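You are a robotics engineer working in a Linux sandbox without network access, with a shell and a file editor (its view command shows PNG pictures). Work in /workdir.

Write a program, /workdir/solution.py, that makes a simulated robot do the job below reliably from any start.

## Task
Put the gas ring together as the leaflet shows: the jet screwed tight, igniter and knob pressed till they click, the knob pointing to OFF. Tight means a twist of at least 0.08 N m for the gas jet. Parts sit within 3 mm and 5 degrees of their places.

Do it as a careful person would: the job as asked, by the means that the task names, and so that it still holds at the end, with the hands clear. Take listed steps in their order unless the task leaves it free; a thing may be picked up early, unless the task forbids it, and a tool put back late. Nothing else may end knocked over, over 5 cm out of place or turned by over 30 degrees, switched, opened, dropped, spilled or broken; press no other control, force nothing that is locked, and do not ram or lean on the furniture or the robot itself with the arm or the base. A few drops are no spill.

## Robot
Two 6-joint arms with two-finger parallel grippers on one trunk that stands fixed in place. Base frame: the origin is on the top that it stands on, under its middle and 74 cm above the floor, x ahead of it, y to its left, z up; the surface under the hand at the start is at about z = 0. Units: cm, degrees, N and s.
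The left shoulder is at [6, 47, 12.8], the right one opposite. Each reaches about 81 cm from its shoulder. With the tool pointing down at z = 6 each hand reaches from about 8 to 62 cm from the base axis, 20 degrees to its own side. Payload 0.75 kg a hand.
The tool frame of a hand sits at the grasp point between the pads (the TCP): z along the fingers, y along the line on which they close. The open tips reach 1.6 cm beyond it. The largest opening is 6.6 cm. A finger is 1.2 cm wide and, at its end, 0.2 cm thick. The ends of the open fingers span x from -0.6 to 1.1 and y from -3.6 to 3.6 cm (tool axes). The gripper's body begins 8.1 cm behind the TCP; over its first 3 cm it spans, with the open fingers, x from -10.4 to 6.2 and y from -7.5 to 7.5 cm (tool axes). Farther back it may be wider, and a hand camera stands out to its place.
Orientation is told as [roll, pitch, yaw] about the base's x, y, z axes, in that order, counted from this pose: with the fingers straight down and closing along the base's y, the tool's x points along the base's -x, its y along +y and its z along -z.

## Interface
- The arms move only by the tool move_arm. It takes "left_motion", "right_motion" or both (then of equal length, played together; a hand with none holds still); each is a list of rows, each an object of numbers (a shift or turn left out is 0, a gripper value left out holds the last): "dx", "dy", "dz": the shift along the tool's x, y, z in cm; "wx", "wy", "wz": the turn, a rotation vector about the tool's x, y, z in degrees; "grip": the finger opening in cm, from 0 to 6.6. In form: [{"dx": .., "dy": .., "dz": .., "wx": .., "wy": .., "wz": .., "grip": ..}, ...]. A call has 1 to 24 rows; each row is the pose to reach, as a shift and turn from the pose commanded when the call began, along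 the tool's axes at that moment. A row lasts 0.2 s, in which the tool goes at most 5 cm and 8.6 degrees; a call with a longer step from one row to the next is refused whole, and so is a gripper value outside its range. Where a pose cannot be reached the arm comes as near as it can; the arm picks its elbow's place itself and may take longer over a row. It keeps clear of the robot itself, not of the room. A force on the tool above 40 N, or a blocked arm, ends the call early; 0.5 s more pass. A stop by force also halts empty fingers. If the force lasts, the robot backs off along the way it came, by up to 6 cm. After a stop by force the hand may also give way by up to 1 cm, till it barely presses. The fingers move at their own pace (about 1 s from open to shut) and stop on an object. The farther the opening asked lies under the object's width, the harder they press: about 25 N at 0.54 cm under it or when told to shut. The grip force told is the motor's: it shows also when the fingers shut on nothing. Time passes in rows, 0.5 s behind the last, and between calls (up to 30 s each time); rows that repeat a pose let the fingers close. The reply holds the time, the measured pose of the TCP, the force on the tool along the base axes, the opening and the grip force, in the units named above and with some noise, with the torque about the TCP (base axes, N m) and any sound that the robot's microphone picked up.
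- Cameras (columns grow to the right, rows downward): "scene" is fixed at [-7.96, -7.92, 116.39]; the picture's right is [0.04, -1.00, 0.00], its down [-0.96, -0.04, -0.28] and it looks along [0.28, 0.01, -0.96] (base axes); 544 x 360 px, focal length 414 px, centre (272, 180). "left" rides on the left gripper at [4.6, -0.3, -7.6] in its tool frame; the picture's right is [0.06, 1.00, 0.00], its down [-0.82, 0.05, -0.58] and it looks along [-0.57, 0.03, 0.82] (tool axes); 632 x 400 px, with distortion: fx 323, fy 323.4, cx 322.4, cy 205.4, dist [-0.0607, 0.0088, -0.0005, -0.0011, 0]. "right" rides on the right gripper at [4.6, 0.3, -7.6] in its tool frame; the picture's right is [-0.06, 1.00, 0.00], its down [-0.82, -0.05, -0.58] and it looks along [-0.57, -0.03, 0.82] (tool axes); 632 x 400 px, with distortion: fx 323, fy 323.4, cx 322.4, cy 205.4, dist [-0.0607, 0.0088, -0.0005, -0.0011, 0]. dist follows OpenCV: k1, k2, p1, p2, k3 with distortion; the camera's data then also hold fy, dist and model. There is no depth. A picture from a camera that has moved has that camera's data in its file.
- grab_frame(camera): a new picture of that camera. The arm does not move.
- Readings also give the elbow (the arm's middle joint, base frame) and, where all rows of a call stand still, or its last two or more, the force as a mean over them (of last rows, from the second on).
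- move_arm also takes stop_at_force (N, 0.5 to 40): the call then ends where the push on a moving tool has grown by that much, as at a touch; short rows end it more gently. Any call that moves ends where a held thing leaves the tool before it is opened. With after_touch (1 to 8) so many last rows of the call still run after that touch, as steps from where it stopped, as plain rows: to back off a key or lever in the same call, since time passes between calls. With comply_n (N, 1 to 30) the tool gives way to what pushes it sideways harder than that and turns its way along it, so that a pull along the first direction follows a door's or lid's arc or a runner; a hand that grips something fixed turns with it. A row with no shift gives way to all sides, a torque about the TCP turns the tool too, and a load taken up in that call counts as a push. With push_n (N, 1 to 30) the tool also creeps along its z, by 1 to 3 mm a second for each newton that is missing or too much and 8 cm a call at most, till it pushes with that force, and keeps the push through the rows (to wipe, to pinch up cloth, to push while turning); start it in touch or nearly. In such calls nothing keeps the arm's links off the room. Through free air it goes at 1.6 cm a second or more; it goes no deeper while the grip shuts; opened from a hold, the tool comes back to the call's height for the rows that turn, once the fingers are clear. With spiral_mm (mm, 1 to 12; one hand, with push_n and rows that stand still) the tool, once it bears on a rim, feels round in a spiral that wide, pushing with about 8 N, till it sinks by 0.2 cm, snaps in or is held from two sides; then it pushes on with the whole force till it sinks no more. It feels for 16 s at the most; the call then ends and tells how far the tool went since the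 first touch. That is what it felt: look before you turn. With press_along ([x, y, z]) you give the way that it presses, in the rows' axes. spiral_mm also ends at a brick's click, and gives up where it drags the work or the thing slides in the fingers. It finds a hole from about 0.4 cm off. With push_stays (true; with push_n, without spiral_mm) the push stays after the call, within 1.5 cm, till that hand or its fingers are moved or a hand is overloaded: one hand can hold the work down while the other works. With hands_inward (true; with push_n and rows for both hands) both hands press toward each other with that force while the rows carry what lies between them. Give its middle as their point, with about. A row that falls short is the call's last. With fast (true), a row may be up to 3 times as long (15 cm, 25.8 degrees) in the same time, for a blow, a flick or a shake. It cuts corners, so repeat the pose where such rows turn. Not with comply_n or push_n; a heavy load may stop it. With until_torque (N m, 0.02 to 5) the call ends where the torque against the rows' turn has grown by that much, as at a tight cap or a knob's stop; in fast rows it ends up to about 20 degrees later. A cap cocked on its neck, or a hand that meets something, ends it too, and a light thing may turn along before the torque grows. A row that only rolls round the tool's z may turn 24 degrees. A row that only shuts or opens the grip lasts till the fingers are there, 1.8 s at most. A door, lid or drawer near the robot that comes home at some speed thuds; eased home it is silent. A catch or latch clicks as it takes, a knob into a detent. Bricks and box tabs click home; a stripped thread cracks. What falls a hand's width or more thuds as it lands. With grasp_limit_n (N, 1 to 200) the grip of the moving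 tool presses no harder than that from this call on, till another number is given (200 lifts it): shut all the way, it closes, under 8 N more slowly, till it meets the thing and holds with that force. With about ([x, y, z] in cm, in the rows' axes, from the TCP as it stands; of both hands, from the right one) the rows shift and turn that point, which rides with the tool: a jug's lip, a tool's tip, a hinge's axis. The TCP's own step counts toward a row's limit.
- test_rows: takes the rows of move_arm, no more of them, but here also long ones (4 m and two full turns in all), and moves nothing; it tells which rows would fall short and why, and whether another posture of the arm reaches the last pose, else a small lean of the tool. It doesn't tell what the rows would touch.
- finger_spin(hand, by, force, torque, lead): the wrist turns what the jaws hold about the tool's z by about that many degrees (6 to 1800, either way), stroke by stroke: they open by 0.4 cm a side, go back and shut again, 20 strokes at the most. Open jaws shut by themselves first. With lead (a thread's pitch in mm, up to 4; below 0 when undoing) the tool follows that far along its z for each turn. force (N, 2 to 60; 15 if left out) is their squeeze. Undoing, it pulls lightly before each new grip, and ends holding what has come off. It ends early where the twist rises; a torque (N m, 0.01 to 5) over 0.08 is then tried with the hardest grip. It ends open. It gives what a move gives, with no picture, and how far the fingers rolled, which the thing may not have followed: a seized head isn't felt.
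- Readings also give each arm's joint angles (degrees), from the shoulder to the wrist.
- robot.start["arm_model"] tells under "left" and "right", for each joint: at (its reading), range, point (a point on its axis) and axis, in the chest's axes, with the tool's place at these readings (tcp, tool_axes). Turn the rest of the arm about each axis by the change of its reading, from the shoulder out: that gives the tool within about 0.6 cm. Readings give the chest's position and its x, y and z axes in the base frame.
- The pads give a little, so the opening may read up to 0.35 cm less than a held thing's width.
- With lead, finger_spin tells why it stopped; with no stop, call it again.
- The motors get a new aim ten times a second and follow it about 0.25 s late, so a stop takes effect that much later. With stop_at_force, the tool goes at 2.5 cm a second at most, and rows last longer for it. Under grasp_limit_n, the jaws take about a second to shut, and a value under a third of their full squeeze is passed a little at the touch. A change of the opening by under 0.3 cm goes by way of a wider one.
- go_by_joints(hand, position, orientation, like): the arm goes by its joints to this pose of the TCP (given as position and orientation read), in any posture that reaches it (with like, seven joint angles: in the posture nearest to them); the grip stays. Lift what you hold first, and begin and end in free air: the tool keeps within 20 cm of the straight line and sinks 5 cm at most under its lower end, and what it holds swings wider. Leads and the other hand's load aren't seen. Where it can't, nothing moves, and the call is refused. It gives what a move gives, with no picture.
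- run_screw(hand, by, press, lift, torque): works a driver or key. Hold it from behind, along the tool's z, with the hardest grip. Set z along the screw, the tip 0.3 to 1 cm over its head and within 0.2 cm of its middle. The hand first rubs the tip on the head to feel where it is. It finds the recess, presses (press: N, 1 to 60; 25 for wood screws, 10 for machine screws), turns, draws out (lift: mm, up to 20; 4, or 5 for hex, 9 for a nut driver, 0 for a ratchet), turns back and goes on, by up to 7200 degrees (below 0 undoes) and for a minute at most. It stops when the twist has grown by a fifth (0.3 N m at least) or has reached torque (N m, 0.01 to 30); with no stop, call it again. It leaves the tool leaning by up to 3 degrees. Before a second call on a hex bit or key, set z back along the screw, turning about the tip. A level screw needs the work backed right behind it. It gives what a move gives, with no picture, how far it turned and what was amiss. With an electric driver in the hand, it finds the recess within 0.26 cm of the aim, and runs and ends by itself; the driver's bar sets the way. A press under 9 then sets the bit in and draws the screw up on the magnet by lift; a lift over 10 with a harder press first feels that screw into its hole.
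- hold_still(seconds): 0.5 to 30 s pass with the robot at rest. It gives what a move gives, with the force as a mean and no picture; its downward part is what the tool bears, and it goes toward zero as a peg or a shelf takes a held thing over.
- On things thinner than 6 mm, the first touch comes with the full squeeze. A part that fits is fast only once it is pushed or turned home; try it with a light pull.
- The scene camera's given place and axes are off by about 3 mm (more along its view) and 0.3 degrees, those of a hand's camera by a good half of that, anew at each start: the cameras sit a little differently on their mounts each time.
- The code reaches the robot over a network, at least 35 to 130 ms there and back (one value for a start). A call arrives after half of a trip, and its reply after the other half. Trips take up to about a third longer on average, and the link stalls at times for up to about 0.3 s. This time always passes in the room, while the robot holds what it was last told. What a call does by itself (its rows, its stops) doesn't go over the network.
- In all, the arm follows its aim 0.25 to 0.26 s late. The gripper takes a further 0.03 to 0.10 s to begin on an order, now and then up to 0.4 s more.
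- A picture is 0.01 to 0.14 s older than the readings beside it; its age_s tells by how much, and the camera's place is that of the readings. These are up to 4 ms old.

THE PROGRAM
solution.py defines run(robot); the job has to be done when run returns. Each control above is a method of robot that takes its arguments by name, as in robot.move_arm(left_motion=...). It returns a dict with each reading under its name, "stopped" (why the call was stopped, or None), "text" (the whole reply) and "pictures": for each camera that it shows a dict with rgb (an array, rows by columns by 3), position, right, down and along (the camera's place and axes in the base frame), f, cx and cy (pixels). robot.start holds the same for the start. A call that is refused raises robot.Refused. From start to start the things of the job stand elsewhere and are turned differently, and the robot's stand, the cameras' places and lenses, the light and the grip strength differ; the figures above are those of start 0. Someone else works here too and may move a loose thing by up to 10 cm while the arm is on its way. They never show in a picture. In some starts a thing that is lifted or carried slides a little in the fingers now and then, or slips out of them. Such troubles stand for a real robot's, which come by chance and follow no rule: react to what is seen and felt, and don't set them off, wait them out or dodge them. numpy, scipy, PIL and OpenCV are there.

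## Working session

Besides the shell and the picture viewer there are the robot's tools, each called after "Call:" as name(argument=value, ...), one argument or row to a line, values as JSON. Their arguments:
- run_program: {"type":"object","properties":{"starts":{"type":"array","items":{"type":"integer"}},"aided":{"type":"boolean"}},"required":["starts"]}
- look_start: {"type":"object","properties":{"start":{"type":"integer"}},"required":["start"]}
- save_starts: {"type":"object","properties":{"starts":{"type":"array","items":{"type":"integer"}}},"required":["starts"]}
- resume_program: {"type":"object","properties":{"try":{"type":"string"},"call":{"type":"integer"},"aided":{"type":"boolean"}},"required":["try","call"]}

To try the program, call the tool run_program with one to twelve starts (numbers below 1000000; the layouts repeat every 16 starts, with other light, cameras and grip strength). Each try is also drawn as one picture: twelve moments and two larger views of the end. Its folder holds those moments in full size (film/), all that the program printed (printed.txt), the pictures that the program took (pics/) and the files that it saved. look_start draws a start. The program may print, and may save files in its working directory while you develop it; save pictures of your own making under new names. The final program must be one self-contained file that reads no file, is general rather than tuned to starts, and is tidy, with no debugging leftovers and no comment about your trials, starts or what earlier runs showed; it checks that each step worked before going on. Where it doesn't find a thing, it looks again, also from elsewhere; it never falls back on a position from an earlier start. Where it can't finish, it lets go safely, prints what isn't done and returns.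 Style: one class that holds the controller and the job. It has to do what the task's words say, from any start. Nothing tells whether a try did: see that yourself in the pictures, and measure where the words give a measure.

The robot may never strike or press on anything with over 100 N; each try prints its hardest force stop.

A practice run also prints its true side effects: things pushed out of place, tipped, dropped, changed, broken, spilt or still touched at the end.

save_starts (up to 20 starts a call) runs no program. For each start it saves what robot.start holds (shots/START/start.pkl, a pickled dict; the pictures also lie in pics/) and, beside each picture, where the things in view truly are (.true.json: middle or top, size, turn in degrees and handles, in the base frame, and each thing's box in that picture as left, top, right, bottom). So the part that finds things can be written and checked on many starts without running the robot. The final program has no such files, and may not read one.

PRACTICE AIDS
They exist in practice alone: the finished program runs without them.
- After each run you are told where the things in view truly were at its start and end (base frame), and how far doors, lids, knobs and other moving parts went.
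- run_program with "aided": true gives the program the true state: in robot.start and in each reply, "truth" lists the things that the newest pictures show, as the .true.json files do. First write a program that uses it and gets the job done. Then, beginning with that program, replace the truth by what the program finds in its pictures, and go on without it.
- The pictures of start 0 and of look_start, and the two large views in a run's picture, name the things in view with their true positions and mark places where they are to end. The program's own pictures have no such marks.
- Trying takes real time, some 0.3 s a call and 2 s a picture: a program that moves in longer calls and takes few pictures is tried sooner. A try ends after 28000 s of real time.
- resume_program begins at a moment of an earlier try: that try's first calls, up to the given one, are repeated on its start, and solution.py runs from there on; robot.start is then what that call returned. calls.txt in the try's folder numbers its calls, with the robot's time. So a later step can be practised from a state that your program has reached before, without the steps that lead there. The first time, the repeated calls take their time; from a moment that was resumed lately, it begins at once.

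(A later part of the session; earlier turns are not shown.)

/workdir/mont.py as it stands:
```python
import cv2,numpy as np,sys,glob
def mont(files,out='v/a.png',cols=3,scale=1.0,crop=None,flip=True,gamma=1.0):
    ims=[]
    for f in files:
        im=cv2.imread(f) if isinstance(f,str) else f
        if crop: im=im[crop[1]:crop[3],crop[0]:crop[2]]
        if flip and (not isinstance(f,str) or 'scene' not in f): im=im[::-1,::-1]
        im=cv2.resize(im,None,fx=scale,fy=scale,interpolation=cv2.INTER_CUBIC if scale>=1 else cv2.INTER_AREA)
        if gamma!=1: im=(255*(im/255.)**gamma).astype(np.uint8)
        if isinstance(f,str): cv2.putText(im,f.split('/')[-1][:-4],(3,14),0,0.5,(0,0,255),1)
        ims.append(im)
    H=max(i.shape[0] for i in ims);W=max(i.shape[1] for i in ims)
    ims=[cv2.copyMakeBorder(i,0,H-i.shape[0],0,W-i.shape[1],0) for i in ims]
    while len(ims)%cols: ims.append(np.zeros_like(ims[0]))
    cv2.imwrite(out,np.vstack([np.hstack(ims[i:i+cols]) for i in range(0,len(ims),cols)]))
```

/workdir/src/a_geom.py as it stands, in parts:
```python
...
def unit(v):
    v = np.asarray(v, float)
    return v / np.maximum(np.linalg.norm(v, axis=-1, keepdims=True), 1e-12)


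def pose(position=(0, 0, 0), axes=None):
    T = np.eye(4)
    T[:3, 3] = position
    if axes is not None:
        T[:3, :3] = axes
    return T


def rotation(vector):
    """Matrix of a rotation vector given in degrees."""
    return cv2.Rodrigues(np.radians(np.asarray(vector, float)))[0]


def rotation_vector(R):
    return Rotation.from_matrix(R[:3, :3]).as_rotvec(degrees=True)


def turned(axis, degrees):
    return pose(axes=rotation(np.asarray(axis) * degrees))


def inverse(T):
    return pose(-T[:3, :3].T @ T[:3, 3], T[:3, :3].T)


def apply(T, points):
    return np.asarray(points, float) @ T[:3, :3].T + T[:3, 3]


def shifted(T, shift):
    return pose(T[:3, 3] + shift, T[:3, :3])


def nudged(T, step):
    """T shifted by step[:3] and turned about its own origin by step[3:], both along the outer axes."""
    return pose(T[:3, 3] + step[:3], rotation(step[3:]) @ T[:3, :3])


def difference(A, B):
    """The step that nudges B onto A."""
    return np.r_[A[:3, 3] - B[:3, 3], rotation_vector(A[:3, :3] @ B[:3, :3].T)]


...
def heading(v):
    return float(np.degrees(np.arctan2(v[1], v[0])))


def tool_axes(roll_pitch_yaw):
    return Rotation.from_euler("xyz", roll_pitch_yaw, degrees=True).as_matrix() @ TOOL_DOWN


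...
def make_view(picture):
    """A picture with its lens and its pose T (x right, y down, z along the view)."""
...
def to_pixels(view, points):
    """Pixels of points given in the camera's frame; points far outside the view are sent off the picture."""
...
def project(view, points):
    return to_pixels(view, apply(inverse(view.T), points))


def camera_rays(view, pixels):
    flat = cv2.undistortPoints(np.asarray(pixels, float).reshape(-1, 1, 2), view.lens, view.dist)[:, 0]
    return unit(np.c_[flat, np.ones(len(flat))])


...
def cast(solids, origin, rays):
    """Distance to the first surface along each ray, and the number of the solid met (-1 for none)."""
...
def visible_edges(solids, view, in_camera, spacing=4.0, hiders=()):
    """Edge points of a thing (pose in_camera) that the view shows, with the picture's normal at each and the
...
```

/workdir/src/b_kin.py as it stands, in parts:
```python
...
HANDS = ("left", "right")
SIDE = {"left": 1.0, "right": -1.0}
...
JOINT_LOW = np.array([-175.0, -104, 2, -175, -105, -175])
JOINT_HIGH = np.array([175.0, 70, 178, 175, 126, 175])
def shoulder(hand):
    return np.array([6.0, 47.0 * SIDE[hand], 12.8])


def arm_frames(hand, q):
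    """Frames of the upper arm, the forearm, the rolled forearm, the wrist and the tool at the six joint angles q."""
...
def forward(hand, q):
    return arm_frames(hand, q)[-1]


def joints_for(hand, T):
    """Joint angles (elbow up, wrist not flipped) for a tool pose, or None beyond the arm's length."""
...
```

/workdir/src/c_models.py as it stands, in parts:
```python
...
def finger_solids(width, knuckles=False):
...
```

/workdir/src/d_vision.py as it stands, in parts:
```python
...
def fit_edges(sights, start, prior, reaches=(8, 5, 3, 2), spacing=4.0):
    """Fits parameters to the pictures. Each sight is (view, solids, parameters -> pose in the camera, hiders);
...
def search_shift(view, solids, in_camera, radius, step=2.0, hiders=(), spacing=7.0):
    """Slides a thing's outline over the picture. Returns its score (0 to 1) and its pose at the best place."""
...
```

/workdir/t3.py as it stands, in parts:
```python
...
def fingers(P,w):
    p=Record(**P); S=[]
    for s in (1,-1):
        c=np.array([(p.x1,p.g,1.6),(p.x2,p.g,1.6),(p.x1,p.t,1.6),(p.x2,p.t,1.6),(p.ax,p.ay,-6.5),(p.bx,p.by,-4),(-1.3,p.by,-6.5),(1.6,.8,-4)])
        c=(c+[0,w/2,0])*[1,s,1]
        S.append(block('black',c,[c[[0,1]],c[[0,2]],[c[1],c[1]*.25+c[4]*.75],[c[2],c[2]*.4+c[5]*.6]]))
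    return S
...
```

```bash
cd /workdir; cat >> src/b_kin.py <<'E'


def friction_band(hand, q):
    """Middle and half width of the band in which each joint rests beside its command (degrees):
    gravity pulls it off, and friction grows with that load."""
    upper, fore, rolled, wrist, tool = arm_frames(hand, q)
    outward, hang = np.cross(upper[:3, 1], EZ), np.cross(EZ, tool[:3, 2] - 0.25 * tool[:3, 0])
    elbow = 0.55 * fore[:3, 2] @ outward + 0.25 * tool[:3, 2] @ outward
    sag = np.array([0, 0.9 * np.sin(np.radians(q[1] + 11.3)) + 0.8 * elbow, elbow,
                    -0.55 * SIDE[hand] * hang @ rolled[:3, 2], 0.55 * hang @ wrist[:3, 1], 0])
    return sag, np.array([0.18, 0.25, 0.2, 0.18, 0.17, 0.2]) + 0.5 * np.abs(sag)
E
cat > src/e_ctrl.py <<'E'


class Trouble(Exception):
    """A step did not work out."""


class GasRingFitter:
    """Drives both arms and puts the gas ring together."""

    def __init__(self, robot):
        self.robot = robot
        self.reply = robot.start
        self.offsets = {hand: np.zeros(6) for hand in HANDS}
        self.mount = dict(CAMERA_MOUNT)
        self.command = {hand: self.read_pose(hand) for hand in HANDS}
        self.command_known = dict.fromkeys(HANDS, False)
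        self.pushed = {hand: np.zeros(6) for hand in HANDS}
        self.band_error = {hand: np.zeros((2, 6)) for hand in HANDS}
        self.masks = {}
        self.base = None
        self.base_sightings = []
        self.heard = ""
        self.setup()

    # ------------------------------------------------------------ readings

    def read_pose(self, hand):
        return pose(self.reply[hand + "_position"], tool_axes(self.reply[hand + "_orientation"]))

    def motor_angles(self, hand, read=None):
        q = joints_for(hand, self.read_pose(hand) if read is None else read)
        return np.delete(self.reply[hand + "_joint angles"], 2) if q is None else q

    def joints(self, hand):
        """The true joint angles: the motors' readings and their calibrated offsets."""
        return self.motor_angles(hand) + self.offsets[hand]

    def tool(self, hand):
        return forward(hand, self.joints(hand))

    def width(self, hand):
        return float(self.reply[hand + "_width"])

    def force(self, hand):
        return np.array(self.reply[hand + "_contact_force"], float)

    def note(self, reply):
        self.reply = reply
        self.heard += " ".join(line for line in reply["text"].lower().splitlines() if "sound" in line or "heard" in line)
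        return reply

    # ------------------------------------------------------------ moving

    def play(self, hand, commands, grip=None, **options):
        """Sends commanded poses as rows. True if the arm went through all of them."""
        start, rows = self.command[hand], []
        for T in commands:
            local = inverse(start) @ T
            rows.append(dict(zip(("dx", "dy", "dz", "wx", "wy", "wz"), map(float, np.r_[local[:3, 3], rotation_vector(local)]))))
            if grip is not None:
                rows[-1]["grip"] = float(grip)
        reply = self.note(self.robot.move_arm(**{hand + "_motion": rows}, **options))
        through = not reply["stopped"] and "out of reach" not in reply["text"]
        if through and not {"push_n", "comply_n"} & set(options):
            self.command[hand] = commands[-1]
        else:
            self.lose_command(hand)
        return through

    def lose_command(self, hand):
        self.command[hand] = self.read_pose(hand)
        self.command_known[hand] = False
        self.pushed[hand] = np.zeros(6)

    def regain_command(self, hand):
        """In free air: gives the arm an absolute command, so that the rows' origin is known again."""
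        q = self.motor_angles(hand)
        T = forward(hand, q - friction_band(hand, q)[0])
        angles = Rotation.from_matrix(T[:3, :3] @ TOOL_DOWN).as_euler("xyz", degrees=True)
        self.note(self.robot.go_by_joints(hand=hand, position=T[:3, 3].tolist(), orientation=angles.tolist(),
                                          like=list(self.reply[hand + "_joint angles"])))
        self.command[hand], self.command_known[hand] = T, True
        self.band_error[hand][:] = 0

    def lead_for(self, hand, q, way):
        """How far each joint trails its command while it moves that way."""
        sag, half = friction_band(hand, q)
        return sag - way * half + np.where(way > 0, *self.band_error[hand])

    def follow(self, hand, path, grip=None, step=3.5, **options):
        """Runs through true joint angles, with the commands led so that sag and friction cancel."""
        here = self.motor_angles(hand)
        commanded = joints_for(hand, self.command[hand])
        trail = np.zeros(6) if commanded is None else here - commanded
        aims, previous, way = [], here, self.pushed[hand].copy()
        sag = friction_band(hand, here)[0]
        for q in path:
            q = q - self.offsets[hand]
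            reach = difference(forward(hand, q), forward(hand, previous))
            count = int(np.ceil(max(np.linalg.norm(reach[:3]) / step, np.abs(q - previous).max() / 6.0,
                                    np.linalg.norm(reach[3:]) / 6.0, 1e-6)))
            moves = np.abs(q - previous) > 0.03
            again = moves & (np.sign(q - previous) == way)
            way = np.where(moves, np.sign(q - previous), way)
            for between in np.linspace(previous, q, count + 1)[1:]:
                now = friction_band(hand, between)[0]
                trail, sag = trail + now - sag, now
                lead = self.lead_for(hand, between, way)
                loaded = again & (way * (trail - lead) < 0) & (np.abs(q - here).max() < 2)
                trail = np.where(moves & ~loaded, lead, trail)
                aims.append(forward(hand, between - trail))
            previous = q
        commands = [self.command[hand]]
        for aim in aims:
            gap = difference(aim, commands[-1])
            count = int(np.ceil(max(np.linalg.norm(gap[:3]) / 4.8, np.linalg.norm(gap[3:]) / 8.3, 1e-6)))
            commands += [nudged(commands[-1], gap * (i + 1) / count) for i in range(count)]
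        for first in range(1, len(commands), 24):
            if not self.play(hand, commands[first:first + 24], grip, **options):
                return False
        self.pushed[hand] = way
        return True

    def line(self, hand, goal, start=None, spacing=1.0):
        """Joint angles along the straight line to a tool pose, or None where the arm cannot follow it."""
        start = self.tool(hand) if start is None else start
        gap = difference(goal, start)
        count = int(np.ceil(max(np.linalg.norm(gap[:3]) / spacing, np.linalg.norm(gap[3:]) / 5, 1e-6)))
        path = [joints_for(hand, nudged(start, gap * (i + 1) / count)) for i in range(count)]
        return None if any(q is None for q in path) else path

    def glide(self, hand, goal, spacing=1.0, **options):
        path = self.line(hand, goal, spacing=spacing)
        if path is None:
            raise Trouble("the %s arm does not reach" % hand)
        return self.follow(hand, path, **options)

    def settle(self, hand, goal, within=0.06, tries=5):
        """Small corrections until the tool rests at goal."""
        for _ in range(tries):
            gap = difference(goal, self.tool(hand))
            if np.linalg.norm(gap[:3]) < within and np.linalg.norm(gap[3:]) < 0.5:
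                return True
            before = self.motor_angles(hand)
            if not self.glide(hand, goal, spacing=0.5):
                return False
            self.learn_band(hand, before)
        return np.linalg.norm(difference(goal, self.tool(hand))[:3]) < 2.5 * within

    def learn_band(self, hand, before):
        """A joint that has just crept in free air rests at the edge of its friction band."""
        q, commanded = self.motor_angles(hand), joints_for(hand, self.command[hand])
        if commanded is not None:
            way = self.pushed[hand]
            error = q - commanded - self.lead_for(hand, q, way)
            seen = (way * (q - before) > 0.08) | (way * error < 0)
            self.band_error[hand] += 0.8 * error * seen * np.array([way > 0, way < 0])

    def set_grip(self, hand, opening, **options):
        self.play(hand, [self.command[hand]], opening, **options)
        return self.width(hand)

    # ------------------------------------------------------------ looking

    def look(self, hand):
        """A picture of that hand's camera, at its calibrated place, with the fingers masked."""
        view = make_view(self.robot.grab_frame(camera=hand)["pictures"][hand])
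        view.hand, view.width = hand, self.width(hand)
        view.angles = self.motor_angles(hand, view.T @ inverse(CAMERA_MOUNT[hand]))
        return self.place_view(view)

    def place_view(self, view):
        view.tool = forward(view.hand, view.angles + self.offsets[view.hand])
        view.T = view.tool @ self.mount[view.hand]
        key = (view.hand, round(view.width, 1))
        if key not in self.masks:
            height, width = view.free.shape
            rays = camera_rays(view, np.mgrid[0:height:2, 0:width:2][::-1].reshape(2, -1).T + 0.5)
            mount = self.mount[view.hand]
            clear = cast(finger_solids(key[1], True), mount[:3, 3], rays @ mount[:3, :3].T)[1] < 0
            clear = cv2.resize(clear.reshape((height + 1) // 2, -1).astype(np.float32), (width, height), interpolation=cv2.INTER_NEAREST)
            self.masks[key] = cv2.erode(clear, np.ones((3, 3), np.uint8))
        view.free, view.slopes = self.masks[key], {}
        return view

    # ------------------------------------------------------------ calibration

    def calibrate_mount(self, hand, views):
        """Where the camera sits on the hand, from the edges of the fingers."""
        sights = [(Record(**{**vars(view), "free": np.ones_like(view.free)}), finger_solids(view.width),
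                   lambda x: inverse(nudged(CAMERA_MOUNT[hand], x)), ()) for view in views]
        step, _, _ = fit_edges(sights, np.zeros(6), lambda x: x / [0.12, 0.12, 0.12, 0.17, 0.17, 0.17], (20, 12, 6, 3, 2), 5)
        self.mount[hand] = nudged(CAMERA_MOUNT[hand], step)
        self.masks = {}

    def see_base(self, view, solids, radius, hiders=()):
        """The base's pose in the camera, with its covariance, or None. radius: how far off it may be, in pixels."""
        seen = inverse(view.T) @ self.base
        if radius > 8:
            rolls = (-6, -3, 0, 3, 6) if radius > 30 else (0,)
            seen = max((search_shift(view, solids, turned(EZ, roll) @ seen, radius, 4, hiders, 10) for roll in rolls),
                       key=lambda found: found[0])[1]
        spread = np.array([1, 1, 1, 3, 3, 3]) * (1 if radius > 8 else 0.15)
        reaches = (12, 8, 5, 3, 2, 2) if radius > 8 else (6, 4, 2, 2)
        step, covariance, (match,) = fit_edges([(view, solids, lambda x: pose(x[:3], rotation(x[3:])) @ seen, hiders)],
                                               np.zeros(6), lambda x: x / spread, reaches)
        if match.share < 0.6 or match.count < 60:
            return None
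        return Record(hand=view.hand, angles=view.angles, seen=pose(step[:3], rotation(step[3:])) @ seen,
                      covariance=covariance, match=match)

    def solve_offsets(self):
        """The joint offsets of both arms and the base's place that explain all sightings of the base best."""
        slack = np.diag(np.square([0.04, 0.04, 0.04, 0.12, 0.12, 0.12]))
        scales = [np.linalg.inv(np.linalg.cholesky(s.covariance + slack)) for s in self.base_sightings]

        def misses(x):
            base = pose((x[12], x[13], 0), rotation(x[14] * EZ))
            out = [x[:12] / np.tile([1.0, 0.5, 1.0, 2.5, 2.0, 3.5], 2), (x[12:] - self.base_from_scene) / [0.8, 0.8, 1.0]]
            for s, scale in zip(self.base_sightings, scales):
                camera = forward(s.hand, s.angles + (x[:6] if s.hand == "left" else x[6:12])) @ self.mount[s.hand]
                off = inverse(camera) @ base @ inverse(s.seen)
                out.append(scale @ np.r_[off[:3, 3], rotation_vector(off)])
            return np.concatenate(out)

        start = np.r_[self.offsets["left"], self.offsets["right"], self.base[:2, 3], heading(self.base[:2, 0])]
        fit = least_squares(misses, start, loss="soft_l1", f_scale=2.0)
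        self.offsets = {"left": fit.x[:6], "right": fit.x[6:12]}
        self.base = pose((*fit.x[12:14], 0), rotation(fit.x[14] * EZ))
        return fit
E
cat > dev.py <<'E'
import sys,json,glob,pickle,os,time
_src=''.join(open(_f).read() for _f in sorted(glob.glob('/workdir/src/[a-y]_*.py')))
open('/tmp/_all_%d.py'%os.getuid(),'w').write(_src)
exec(compile(_src,'/tmp/_all_%d.py'%os.getuid(),'exec'))
from mont import mont
np.set_printoptions(precision=2,suppress=True,linewidth=200)
def load(path):
    j=json.load(open(path+'.json')); j['rgb']=cv2.imread(path+'.png')[...,::-1]; return make_view(j)
def TT(p,o=(0,0,0)): return pose(p,tool_axes(o))
def overlay(view,items,scale=2,crop=None,gamma=.8,spacing=4,pad=.62):
    im=(255*(view.rgb[...,::-1]/255)**gamma).astype(np.uint8); alluv=[]; cols=[]
    for solids,T in items:
        C=inverse(view.T)@T
        e=visible_edges(solids,view,C,spacing)
        alluv.append(to_pixels(view,apply(C,e.points))); cols+=[(0,0,255) if a!=b else (0,255,0) for a,b in zip(e.behind,e.ahead)]
    uv=np.vstack(alluv) if alluv else np.zeros((0,2)); size=(int(im.shape[1]*scale),int(im.shape[0]*scale)); M=np.array([[scale,0,(scale-1)/2],[0,scale,(scale-1)/2]],float)
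    if crop:
        size=(crop,crop)
        c,w=((uv.min(0)+uv.max(0))/2,max((uv.max(0)-uv.min(0)).max()*pad,16)) if len(uv) else (np.array(im.shape[1::-1])/2,300)
        k=crop/2/w; M=np.array([[k,0,crop/2-c[0]*k],[0,k,crop/2-c[1]*k]])
    im=cv2.warpAffine(im,M,size,flags=cv2.INTER_CUBIC)
    for p,c in zip(uv@M[:,:2].T+M[:,2],cols): cv2.circle(im,tuple((p*16).astype(int)),14,c,-1,cv2.LINE_AA,4)
    return im
def pack(v):
    d=dict(vars(v)); d['rgb']=cv2.imencode('.png',v.rgb.astype(np.uint8))[1]; d['free']=cv2.imencode('.png',(v.free*255).astype(np.uint8))[1]; d['slopes']={}; return d
def unpack(d):
    d=dict(d); d['rgb']=cv2.imdecode(d['rgb'],1).astype(np.float32); d['free']=cv2.imdecode(d['free'],0).astype(np.float32)/255; d['slopes']={}; return Record(**d)
E
cat > exp.py <<'E'
import sys; sys.path.insert(0,'/workdir')
from dev import *
class X(GasRingFitter):
    def setup(s):
        if hasattr(super(),'setup'): super().setup()
        s.f=open('log.txt','w'); s.views=[]; s.truth={}; s.tag=''; s.ncall=0; s.upd(s.robot.start)
    def log(s,*a): print(*a,file=s.f,flush=True)
    def upd(s,r):
        for t in r.get('truth') or []: s.truth[t['name']]=t
    def note(s,r):
        s.ncall+=1; s.upd(r); super().note(r)
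        ex=[l for l in r['text'].split('\n') if not l.startswith(('left_','right_','right j','left j','chest','time','stops so','hardest'))]
        if ex: s.log('    #%d t=%.1f'%(s.ncall,r['time_s']),ex)
        return r
    def look(s,h):
        s.ncall+=1; v=super().look(h); v.tag=s.tag; v.call=s.ncall; s.views.append(pack(v)); return v
    def state(s,h,msg=''):
        s.log('#%d'%s.ncall,msg,h,'tcp',s.tool(h)[:3,3],'read-cmd',difference(s.read_pose(h),s.command[h]),'F',s.force(h),'w',s.width(h),s.reply[h+'_grip_force'])
    def save(s):
        for v in s.views:
            if 'hand' in v: v['tool']=forward(v['hand'],v['angles']+s.offsets[v['hand']]); v['T']=v['tool']@s.mount[v['hand']]
        pickle.dump(dict(views=s.views,base=s.base,truth=s.truth,offsets=s.offsets,mount=s.mount),open('data.pkl','wb'))
    def jgo(s,h,T,**k): return s.follow(h,[joints_for(h,T)],**k)
    def aim(s,h,target,dist,yaw,tilt,lift=0):
        R=rotation(EZ*yaw)@rotation(EY*tilt)@TOOL_DOWN
        cam=pose(axes=R)@s.mount[h]; d=cam[:3,:3]@unit([0,-.25-lift,1])
        return pose(np.array(target)-dist*d-cam[:3,3],R)
    def okq(s,h,T,m=5):
        q=joints_for(h,T); return q is not None and np.all(q>JOINT_LOW+m) and np.all(q<JOINT_HIGH-m) and q[2]>28 and q[4]>25 and abs(q[3])<80
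    def quick_calib(s):
        c=s.truth['gas ring base']; s.base=pose((c['centre'][0]+1.7,c['centre'][1],0),rotation(EZ*(c['yaw']+90))); s.base_from_scene=np.r_[s.base[:2,3],c['yaw']+90]
        s.park={h:TT([30,38*SIDE[h],24]) for h in HANDS}
        for h in HANDS: s.regain_command(h); s.jgo(h,s.park[h])
        for h in HANDS:
            V=[]; s.tag='calib'
            for i,(yaw,tilt,dist) in enumerate(((0,10,26),(-50,0,22),(-100,15,24),(45,20,22))):
                yaw*=SIDE[h]
                for dy in np.arange(0,14,2.):
                    T=s.aim(h,s.base[:3,3]+[-5,dy*SIDE[h],6],dist,yaw,tilt,-.1)
                    if s.okq(h,T): break
                s.jgo(h,T,grip=6.6 if i!=1 else 3.5); V.append(s.look(h))
            s.calibrate_mount(h,V)
            for v in V:
                r=s.see_base(s.place_view(v),BASE,50)
                if r: s.base_sightings.append(r)
                s.log(h,r and r.match)
            s.jgo(h,s.park[h])
        f=s.solve_offsets(); s.log('calib',f.x,'res',np.abs(f.fun[15:]).max(),np.std(f.fun[15:]),'sd',np.sqrt(np.diag(np.linalg.inv(f.jac.T@f.jac))))
E
cat > solution.py <<'E'
import sys; sys.path.insert(0,'/workdir')
from exp import *
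def run(robot):
    s=X(robot)
    try:
        s.quick_calib()
        rng=np.random.default_rng(0)
        for name in ('drip bowl','burner body','flame crown','burner cover','pan support','gas jet','igniter','control knob'):
            if name not in s.truth: continue
            t=s.truth[name]; c=np.array(t['centre']); h='left' if name in('pan support','gas jet','igniter','control knob') else 'right'
            s.tag=name; out=heading(c-shoulder(h)); dist={'drip bowl':19,'pan support':24}.get(name,15 if t['size'][0]>5 else 12.5)
            n=0
            for yaw,tilt in ((0,10),(0,-25),(70,-20),(-70,-20),(120,20),(-120,0),(35,30),(-35,-30)):
                T=s.aim(h,c,dist+(tilt<-10)*1.5,out+yaw,tilt,.1 if tilt<-10 else -.1)
                if not s.okq(h,T) or joints_for(h,T)[1]<-22 or T[2,3]<(9 if name in('pan support',) else 5.2): continue
                body=apply(T,[(x,y,z) for x,y,z in((6,0,-7),(-10,0,-8),(3,7,-7),(3,-7,-7),(-3,7,-7),(-3,-7,-7),(0,3.6,1.6),(0,-3.6,1.6))])
                lb=apply(inverse(s.base),body)
                if np.any((np.abs(lb[:,1])<13)&(lb[:,0]>-17)&(lb[:,2]<9)) or body[:,2].min()<3.8 or np.any((body[:,0]>49)&(np.abs(lb[:,1])<26)): continue
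                up=shifted(T,[0,0,max(13-T[2,3],0)])
                if not s.okq(h,up,1): continue
                s.jgo(h,up); s.glide(h,T,spacing=1.5); n0=s.ncall; e0=difference(T,s.tool(h)); ok=s.settle(h,T); s.log(name,yaw,tilt,'first',e0,'settle',s.ncall-n0,difference(T,s.tool(h)),s.band_error[h].ravel())
                s.look(h); s.glide(h,up,spacing=3); n+=1
                if n==5: break
            if name in('burner cover','control knob'): s.jgo(h,s.park[h])
        s.tag='hand'
        s.jgo('left',TT([30,14,26],[0,0,0])); s.jgo('right',TT([30,-10,27],[45,0,0])@turned(EZ,-90)); s.look('right')
        s.jgo('left',TT([30,14,26],[0,0,-90])); s.look('right')
    finally: s.save()
E
```

```text
(no output)
```

Call:
run_program(
  starts=[2,7,15],
  aided=true,
)

```text
start 2: the program ran to its end; ended at 385 s after 267 calls; force stops 0; side effects: none; picture: runs/005_start2/film.png
truly, at the start (base frame, cm): gas ring base middle [35.0, 4.0, 3.8], turned -90.0 degrees; drip bowl middle [48.7, -36.3, 1.9], turned 149.0 degrees; burner body middle [28.7, -31.5, 2.7], turned -65.0 degrees; flame crown middle [19.1, -21.1, 1.3], turned 148.0 degrees; burner cover middle [22.0, -40.8, 0.7], turned -102.0 degrees; pan support middle [34.4, 39.1, 3.4], turned 126.0 degrees; gas jet middle [15.7, 24.0, 0.9], turned -134.0 degrees; igniter middle [30.8, 19.3, 1.7], turned -6.0 degrees; control knob middle [17.4, 13.1, 1.2], turned 66.0 degrees; blue board middle [37.1, -28.2, 0.5], turned -72.0 degrees; leaflet middle [60.5, 4.0, 13.3], turned -90.0 degrees; blue board middle [33.9, 34.4, 1.0], turned -106.0 degrees
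truly, at the end (base frame, cm): gas ring base middle [35.0, 4.0, 3.8], turned -90.0 degrees; drip bowl middle [48.7, -36.3, 1.9], turned 149.0 degrees; burner body middle [28.7, -31.5, 2.7], turned -65.0 degrees; flame crown middle [19.1, -21.1, 1.3], turned 148.0 degrees; burner cover middle [22.0, -40.8, 0.7], turned -102.0 degrees; pan support middle [34.4, 39.1, 3.4], turned 126.0 degrees; gas jet middle [15.7, 24.0, 0.9], turned -134.0 degrees; igniter middle [30.8, 19.3, 1.7], turned -6.0 degrees; control knob middle [17.4, 13.1, 1.2], turned 66.0 degrees; blue board middle [33.9, 34.4, 1.0], turned -106.0 degrees; blue board middle [37.1, -28.2, 0.5], turned -72.0 degrees; leaflet middle [60.5, 4.0, 13.3], turned -90.0 degrees

start 7: the program ran to its end; ended at 325 s after 238 calls; force stops 0; side effects: none; picture: runs/005_start7/film.png
truly, at the start (base frame, cm): gas ring base middle [30.0, 4.0, 3.8], turned -90.0 degrees; drip bowl middle [33.9, -20.7, 1.9], turned 25.0 degrees; burner body middle [24.1, -42.5, 2.2], turned -92.0 degrees; flame crown middle [37.3, -35.5, 1.7], turned 64.0 degrees; burner cover middle [10.3, -9.3, 0.7], turned 4.0 degrees; pan support middle [32.5, 28.1, 3.4], turned -18.0 degrees; gas jet middle [12.6, 32.9, 0.9], turned -87.0 degrees; control knob middle [24.8, 48.8, 1.9], turned -33.0 degrees; blue board middle [31.5, 33.5, 1.0], turned -102.0 degrees; leaflet middle [55.5, 4.0, 13.3], turned -90.0 degrees; blue board middle [31.5, -25.5, 0.5], turned -78.0 degrees
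truly, at the end (base frame, cm): gas ring base middle [30.0, 4.0, 3.8], turned -90.0 degrees; drip bowl middle [33.9, -20.7, 1.9], turned 25.0 degrees; burner body middle [24.1, -42.5, 2.2], turned -92.0 degrees; burner cover middle [10.3, -9.3, 0.7], turned 4.0 degrees; pan support middle [32.5, 28.1, 3.4], turned -18.0 degrees; gas jet middle [12.6, 32.9, 0.9], turned -87.0 degrees; igniter middle [20.6, 44.5, 2.7], turned 79.0 degrees; control knob middle [24.8, 48.8, 1.9], turned -33.0 degrees; blue board middle [31.5, -25.5, 0.5], turned -78.0 degrees; leaflet middle [55.5, 4.0, 13.3], turned -90.0 degrees; blue board middle [31.5, 33.5, 1.0], turned -102.0 degrees

start 15: the program ran to its end; ended at 378 s after 275 calls; force stops 0; side effects: none; picture: runs/005_start15/film.png
truly, at the start (base frame, cm): gas ring base middle [33.8, 8.3, 3.8], turned -91.0 degrees; drip bowl middle [51.5, -28.3, 1.9], turned -38.0 degrees; burner body middle [17.8, -17.0, 1.7], turned -7.0 degrees; flame crown middle [29.8, -10.8, 1.7], turned 118.0 degrees; burner cover middle [24.6, -36.2, 1.7], turned -127.0 degrees; pan support middle [38.5, 36.2, 3.4], turned -99.0 degrees; gas jet middle [21.5, 28.6, 1.9], turned 129.0 degrees; igniter middle [22.9, 54.4, 0.5], turned 171.0 degrees; control knob middle [15.7, 27.2, 1.2], turned 167.0 degrees; blue board middle [36.6, -22.2, 0.5], turned -81.0 degrees; blue board middle [34.2, 37.9, 1.0], turned -99.0 degrees; leaflet middle [61.2, 9.7, 13.3], turned -88.0 degrees
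truly, at the end (base frame, cm): gas ring base middle [33.8, 8.3, 3.8], turned -91.0 degrees; drip bowl middle [51.5, -28.3, 1.9], turned -38.0 degrees; burner body middle [17.8, -17.0, 1.7], turned -7.0 degrees; flame crown middle [29.8, -10.8, 1.7], turned 118.0 degrees; burner cover middle [24.6, -36.2, 1.7], turned -127.0 degrees; pan support middle [38.5, 36.2, 3.4], turned -99.0 degrees; gas jet middle [26.9, 30.3, 1.9], turned 132.0 degrees; igniter middle [22.9, 54.4, 0.5], turned 171.0 degrees; control knob middle [15.7, 27.2, 1.2], turned 167.0 degrees; blue board middle [36.6, -22.2, 0.5], turned -81.0 degrees; leaflet middle [61.2, 9.7, 13.3], turned -88.0 degrees; blue board middle [34.2, 37.9, 1.0], turned -99.0 degrees
```

```bash
cd /workdir; cut -c1-260 runs/005_start2/log.txt | head -36; grep -h -e calib -e '#' runs/005_start{7,15}/log.txt | cut -c1-260|head
```

```text
left namespace(share=np.float64(0.9129129129129129), count=304)
left namespace(share=np.float64(0.9343629343629344), count=242)
left namespace(share=np.float64(0.8982456140350877), count=256)
left namespace(share=np.float64(0.9550173010380623), count=276)
right namespace(share=np.float64(0.96996996996997), count=323)
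right namespace(share=np.float64(0.9188191881918819), count=249)
right namespace(share=np.float64(0.946236559139785), count=264)
right namespace(share=np.float64(0.8925619834710744), count=216)
calib [-1.16 -0.55  0.39  2.74  1.04  4.04 -0.28 -0.11  0.34 -0.38  1.73 -3.32 36.34  3.89 -0.19] res 1.3686696120936885 0.4755933553617819 sd [0.11 0.2  0.33 0.08 0.16 0.24 0.11 0.23 0.42 0.09 0.2  0.23 0.1  0.07 0.19]
drip bowl 0 10 first [-0.08 -0.03  0.19  0.04 -0.14  0.06] settle 5 [-0.08 -0.17  0.01 -0.06  0.35 -0.25] [ 0.16  0.   -0.06 -0.09  0.06  0.13  0.1   0.32 -0.24 -0.02 -0.07 -0.04]
drip bowl 0 -25 first [ 0.07  0.05  0.12 -0.16  0.19  0.03] settle 5 [-0.05  0.03  0.03 -0.06  0.21  0.18] [ 0.14  0.09 -0.13 -0.23  0.2   0.47  0.07  0.16 -0.2  -0.47 -0.61  0.16]
drip bowl 70 -20 first [ 0.09 -0.08 -0.03 -0.47 -0.31 -0.07] settle 2 [ 0.03  0.03 -0.03  0.    0.08 -0.1 ] [-0.01  0.09 -0.13 -0.23  0.2   0.07  0.07  0.18 -0.13 -0.01 -0.05  0.16]
drip bowl -70 -20 first [ 0.07 -0.02  0.12  0.   -0.08  0.45] settle 5 [ 0.02 -0.09 -0.14 -0.06 -0.01 -0.08] [ 0.12  0.17 -0.11  0.02  0.04  0.35  0.06  0.22 -0.27 -0.56 -0.11 -0.22]
drip bowl 120 20 first [ 0.05 -0.01 -0.08 -0.15 -0.2  -0.12] settle 3 [ 0.02  0.03  0.01 -0.11  0.08  0.01] [ 0.05  0.1  -0.07  0.02 -0.12 -0.17  0.06  0.18 -0.12  0.07 -0.15 -0.22]
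burner body 0 10 first [-0.08  0.05 -0.09  0.18  0.05  0.39] settle 5 [-0.05  0.04  0.05  0.21  0.18 -0.02] [ 0.12  0.19 -0.12  0.03  0.03 -0.1   0.01  0.25 -0.13 -0.2  -0.22 -0.13]
burner body 70 -20 first [ 0.16 -0.08 -0.08 -0.46 -0.31  0.3 ] settle 2 [-0.01  0.02  0.01 -0.   -0.03 -0.04] [ 0.17  0.17 -0.12  0.03  0.03 -0.1  -0.03  0.29 -0.09 -0.06  0.08 -0.14]
burner body -70 -20 first [-0.06  0.03 -0.12 -0.09  0.19 -0.02] settle 2 [ 0.05 -0.01  0.    0.01 -0.13  0.38] [ 0.1   0.12 -0.09  0.03  0.19  0.04 -0.03  0.36 -0.17 -0.06  0.01  0.07]
burner body 120 20 first [ 0.05 -0.03 -0.11 -0.17 -0.01 -0.08] settle 5 [ 0.01 -0.02 -0.07 -0.12  0.08 -0.18] [ 0.17  0.01 -0.01  0.27  0.2   0.25 -0.03  0.09 -0.16  0.05  0.01 -0.41]
burner body -120 0 first [-0.04  0.03 -0.08  0.13 -0.08 -0.19] settle 5 [-0.03 -0.03 -0.07 -0.28  0.31 -0.18] [ 0.06  0.24 -0.03  0.03  0.23  0.11 -0.03  0.17 -0.19  0.05 -0.03 -0.11]
flame crown 0 10 first [ 0.03 -0.08 -0.14 -0.36  0.28 -0.06] settle 3 [ 0.02  0.01  0.03  0.13  0.11 -0.08] [ 0.17  0.25 -0.03 -0.02 -0.12  0.22  0.05  0.31 -0.15 -0.08 -0.03 -0.15]
flame crown 70 -20 first [ 0.04 -0.06 -0.18 -0.51 -0.21  0.16] settle 5 [ 0.02  0.01  0.04 -0.15 -0.03  0.02] [ 0.16  0.08  0.03  0.11  0.06  0.13  0.16  0.25 -0.25 -0.06 -0.15  0.1 ]
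flame crown -70 -20 first [-0.05 -0.07 -0.15  0.34  0.23 -0.13] settle 4 [-0.03  0.    0.03 -0.09  0.01  0.23] [ 0.01  0.11 -0.18  0.08  0.06  0.09  0.09  0.15 -0.15 -0.09  0.02 -0.  ]
flame crown 120 20 first [ 0.07  0.11  0.02 -0.05 -0.28  0.18] settle 5 [-0.13  0.08  0.02  0.14  0.23  0.15] [ 0.13  0.08 -0.21  0.14  0.14  0.37  0.21  0.19 -0.14 -0.15  0.23  0.36]
flame crown -120 0 first [-0.    0.1   0.06 -0.04  0.11 -0.06] settle 5 [ 0.04  0.03  0.04  0.15 -0.02 -0.16] [ 0.01  0.12 -0.11  0.07  0.14  0.11  0.08  0.16 -0.08 -0.17 -0.02  0.36]
burner cover 0 10 first [ 0.02 -0.05 -0.03 -0.16 -0.   -0.33] settle 5 [ 0.06 -0.06 -0.01 -0.18  0.1   0.07] [ 0.19 -0.07  0.03  0.03  0.12  0.44  0.1   0.25 -0.05 -0.29 -0.1   0.2 ]
burner cover 35 30 first [ 0.06 -0.13 -0.06 -0.12 -0.4  -0.12] settle 2 [-0.   -0.02 -0.04 -0.11  0.27 -0.01] [ 0.19 -0.07 -0.13  0.03  0.02  0.23  0.29  0.26 -0.05 -0.04  0.02  0.2 ]
pan support 0 10 first [-0.04 -0.03  0.14  0.07  0.03  0.08] settle 5 [-0.    0.09 -0.03  0.13 -0.1   0.19] [ 0.05  0.07  0.11  0.08 -0.09  0.08 -0.06  0.03 -0.08  0.1  -0.2  -0.3 ]
pan support 70 -20 first [ 0.02 -0.07 -0.04 -0.25  0.06  0.01] settle 3 [-0.01  0.   -0.02 -0.31 -0.02 -0.02] [ 0.15  0.18  0.01 -0.09  0.14  0.16 -0.08  0.29 -0.11 -0.05  0.19 -0.19]
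pan support -70 -20 first [ 0.07 -0.06 -0.01  0.12  0.32  0.31] settle 3 [-0.01  0.01  0.04 -0.18 -0.12 -0.26] [ 0.06  0.19  0.01  0.03  0.08  0.04  0.04  0.3   0.01 -0.11  0.1   0.15]
pan support 120 20 first [-0.1   0.06 -0.1   0.09  0.19 -0.11] settle 4 [-0.02  0.01 -0.06 -0.08 -0.03 -0.04] [ 0.01  0.15 -0.1   0.06 -0.08  0.15 -0.14  0.23 -0.05 -0.2  -0.14 -0.3 ]
pan support -120 0 first [ 0.08  0.04  0.13  0.09 -0.34  0.24] settle 1 [-0.04  0.02  0.   -0.09  0.02  0.24] [ 0.01  0.15 -0.1   0.06 -0.08  0.04 -0.14  0.28 -0.1  -0.01 -0.07 -0.3 ]
gas jet 70 -20 first [-0.06 -0.07 -0.08 -0.    0.26  0.2 ] settle 2 [ 0.03  0.05 -0.02  0.16 -0.04 -0.13] [ 0.01  0.05 -0.1  -0.   -0.08  0.25 -0.05  0.27 -0.04 -0.01  0.01 -0.17]
gas jet -70 -20 first [-0.02 -0.05 -0.04 -0.08  0.02 -0.41] settle 5 [-0.06  0.06  0.03  0.01  0.09  0.15] [ 0.03  0.25 -0.15  0.49  0.12  0.09 -0.14  0.31 -0.33 -0.11 -0.05 -0.36]
igniter 0 -25 first [-0.08  0.04 -0.22  0.25  0.53  0.25] settle 1 [0.   0.02 0.03 0.03 0.16 0.23] [ 0.03 -0.   -0.15  0.31 -0.07 -0.09 -0.14  0.31 -0.26 -0.11 -0.05 -0.36]
igniter -70 -20 first [ 0.14  0.02  0.07 -0.22 -0.25  0.07] settle 5 [-0.03 -0.02  0.13 -0.28  0.03  0.1 ] [-0.05  0.11 -0.06  0.45  0.23 -0.02 -0.07  0.2  -0.24 -0.16 -0.23 -0.19]
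igniter 120 20 first [ 0.   -0.17 -0.02 -0.47  0.08  0.08] settle 2 [ 0.03 -0.03  0.02  0.17  0.02 -0.  ] [ 0.13  0.07  0.2   0.21  0.09 -0.25 -0.12  0.13 -0.07  0.03 -0.45 -0.24]
calib [-0.43 -0.    0.05  0.85 -0.27  3.93 -1.06 -0.58  0.34  2.08 -0.15 -1.63 31.85  4.06 -0.12] res 1.1709689313112022 0.48817541977679557 sd [0.13 0.2  0.32 0.08 0.15 0.25 0.13 0.24 0.41 0.08 0.2  0.24 0.12 0.08 0.19]
calib [ 1.67  0.34 -0.06 -4.12 -0.81 -1.25 -0.24  0.18 -0.25  0.71 -0.01  1.55 35.5   8.44 -0.9 ] res 1.2612434119764433 0.6334956345552649 sd [0.13 0.22 0.33 0.08 0.15 0.26 0.14 0.26 0.47 0.09 0.23 0.24 0.12 0.08 0.19]
```

```bash
cd /workdir
cat > t9.py <<'E'
from dev import *
ims=[]
D={s:pickle.load(open(f'runs/005_start{s}/data.pkl','rb')) for s in (2,7,15)}
def crop(v,c,r,size=300):
    uv=project(v,[c])[0]; w=r*323/np.linalg.norm(c-v.T[:3,3])*1.25; k=size/2/w
    im=(255*(v.rgb[...,::-1]/255)**.6).astype(np.uint8)
    return cv2.warpAffine(im,np.array([[k,0,size/2-uv[0]*k],[0,k,size/2-uv[1]*k]]),(size,size),flags=cv2.INTER_CUBIC)
for name,sel in (('control knob',[(2,0),(2,1),(2,2),(7,0),(7,1),(15,0)]),('burner body',[(2,1),(2,3),(7,0),(7,1),(7,2),(15,1)]),('igniter',[(2,0),(15,0),(15,1)]),('gas jet',[(2,0),(2,1),(7,0)]),('flame crown',[(2,1),(15,1)]),('burner cover',[(15,1),(7,0)]),('drip bowl',[(2,1),(15,2)])):
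    for s,i in sel:
        V=[v for v in D[s]['views'] if v['tag']==name]; t=D[s]['truth'][name]
        if i<len(V): ims.append(crop(unpack(V[i]),np.array(t['centre']),max(t['size'])*.55))
mont(ims,cols=6)
for s in D: print(s,{n:sum(v['tag']==n for v in D[s]['views']) for n in D[s]['truth']})
mont([unpack(v).rgb[...,::-1].astype(np.uint8) for v in [v for v in D[2]['views'] if v['tag']=='hand']+[v for v in D[2]['views'] if v['tag']=='pan support'][1:2]],'v/b.png',gamma=.6)
E
python3 t9.py
```

```text
2 {'gas ring base': 0, 'drip bowl': 5, 'burner body': 5, 'flame crown': 5, 'burner cover': 2, 'pan support': 5, 'gas jet': 2, 'igniter': 4, 'control knob': 1, 'blue board': 0, 'leaflet': 0}
7 {'gas ring base': 0, 'drip bowl': 5, 'burner body': 2, 'flame crown': 5, 'burner cover': 5, 'pan support': 5, 'gas jet': 0, 'control knob': 3, 'blue board': 0, 'leaflet': 0, 'igniter': 1}
15 {'gas ring base': 0, 'drip bowl': 5, 'burner body': 5, 'flame crown': 5, 'burner cover': 3, 'pan support': 5, 'gas jet': 5, 'igniter': 0, 'control knob': 2, 'blue board': 0, 'leaflet': 0}
```

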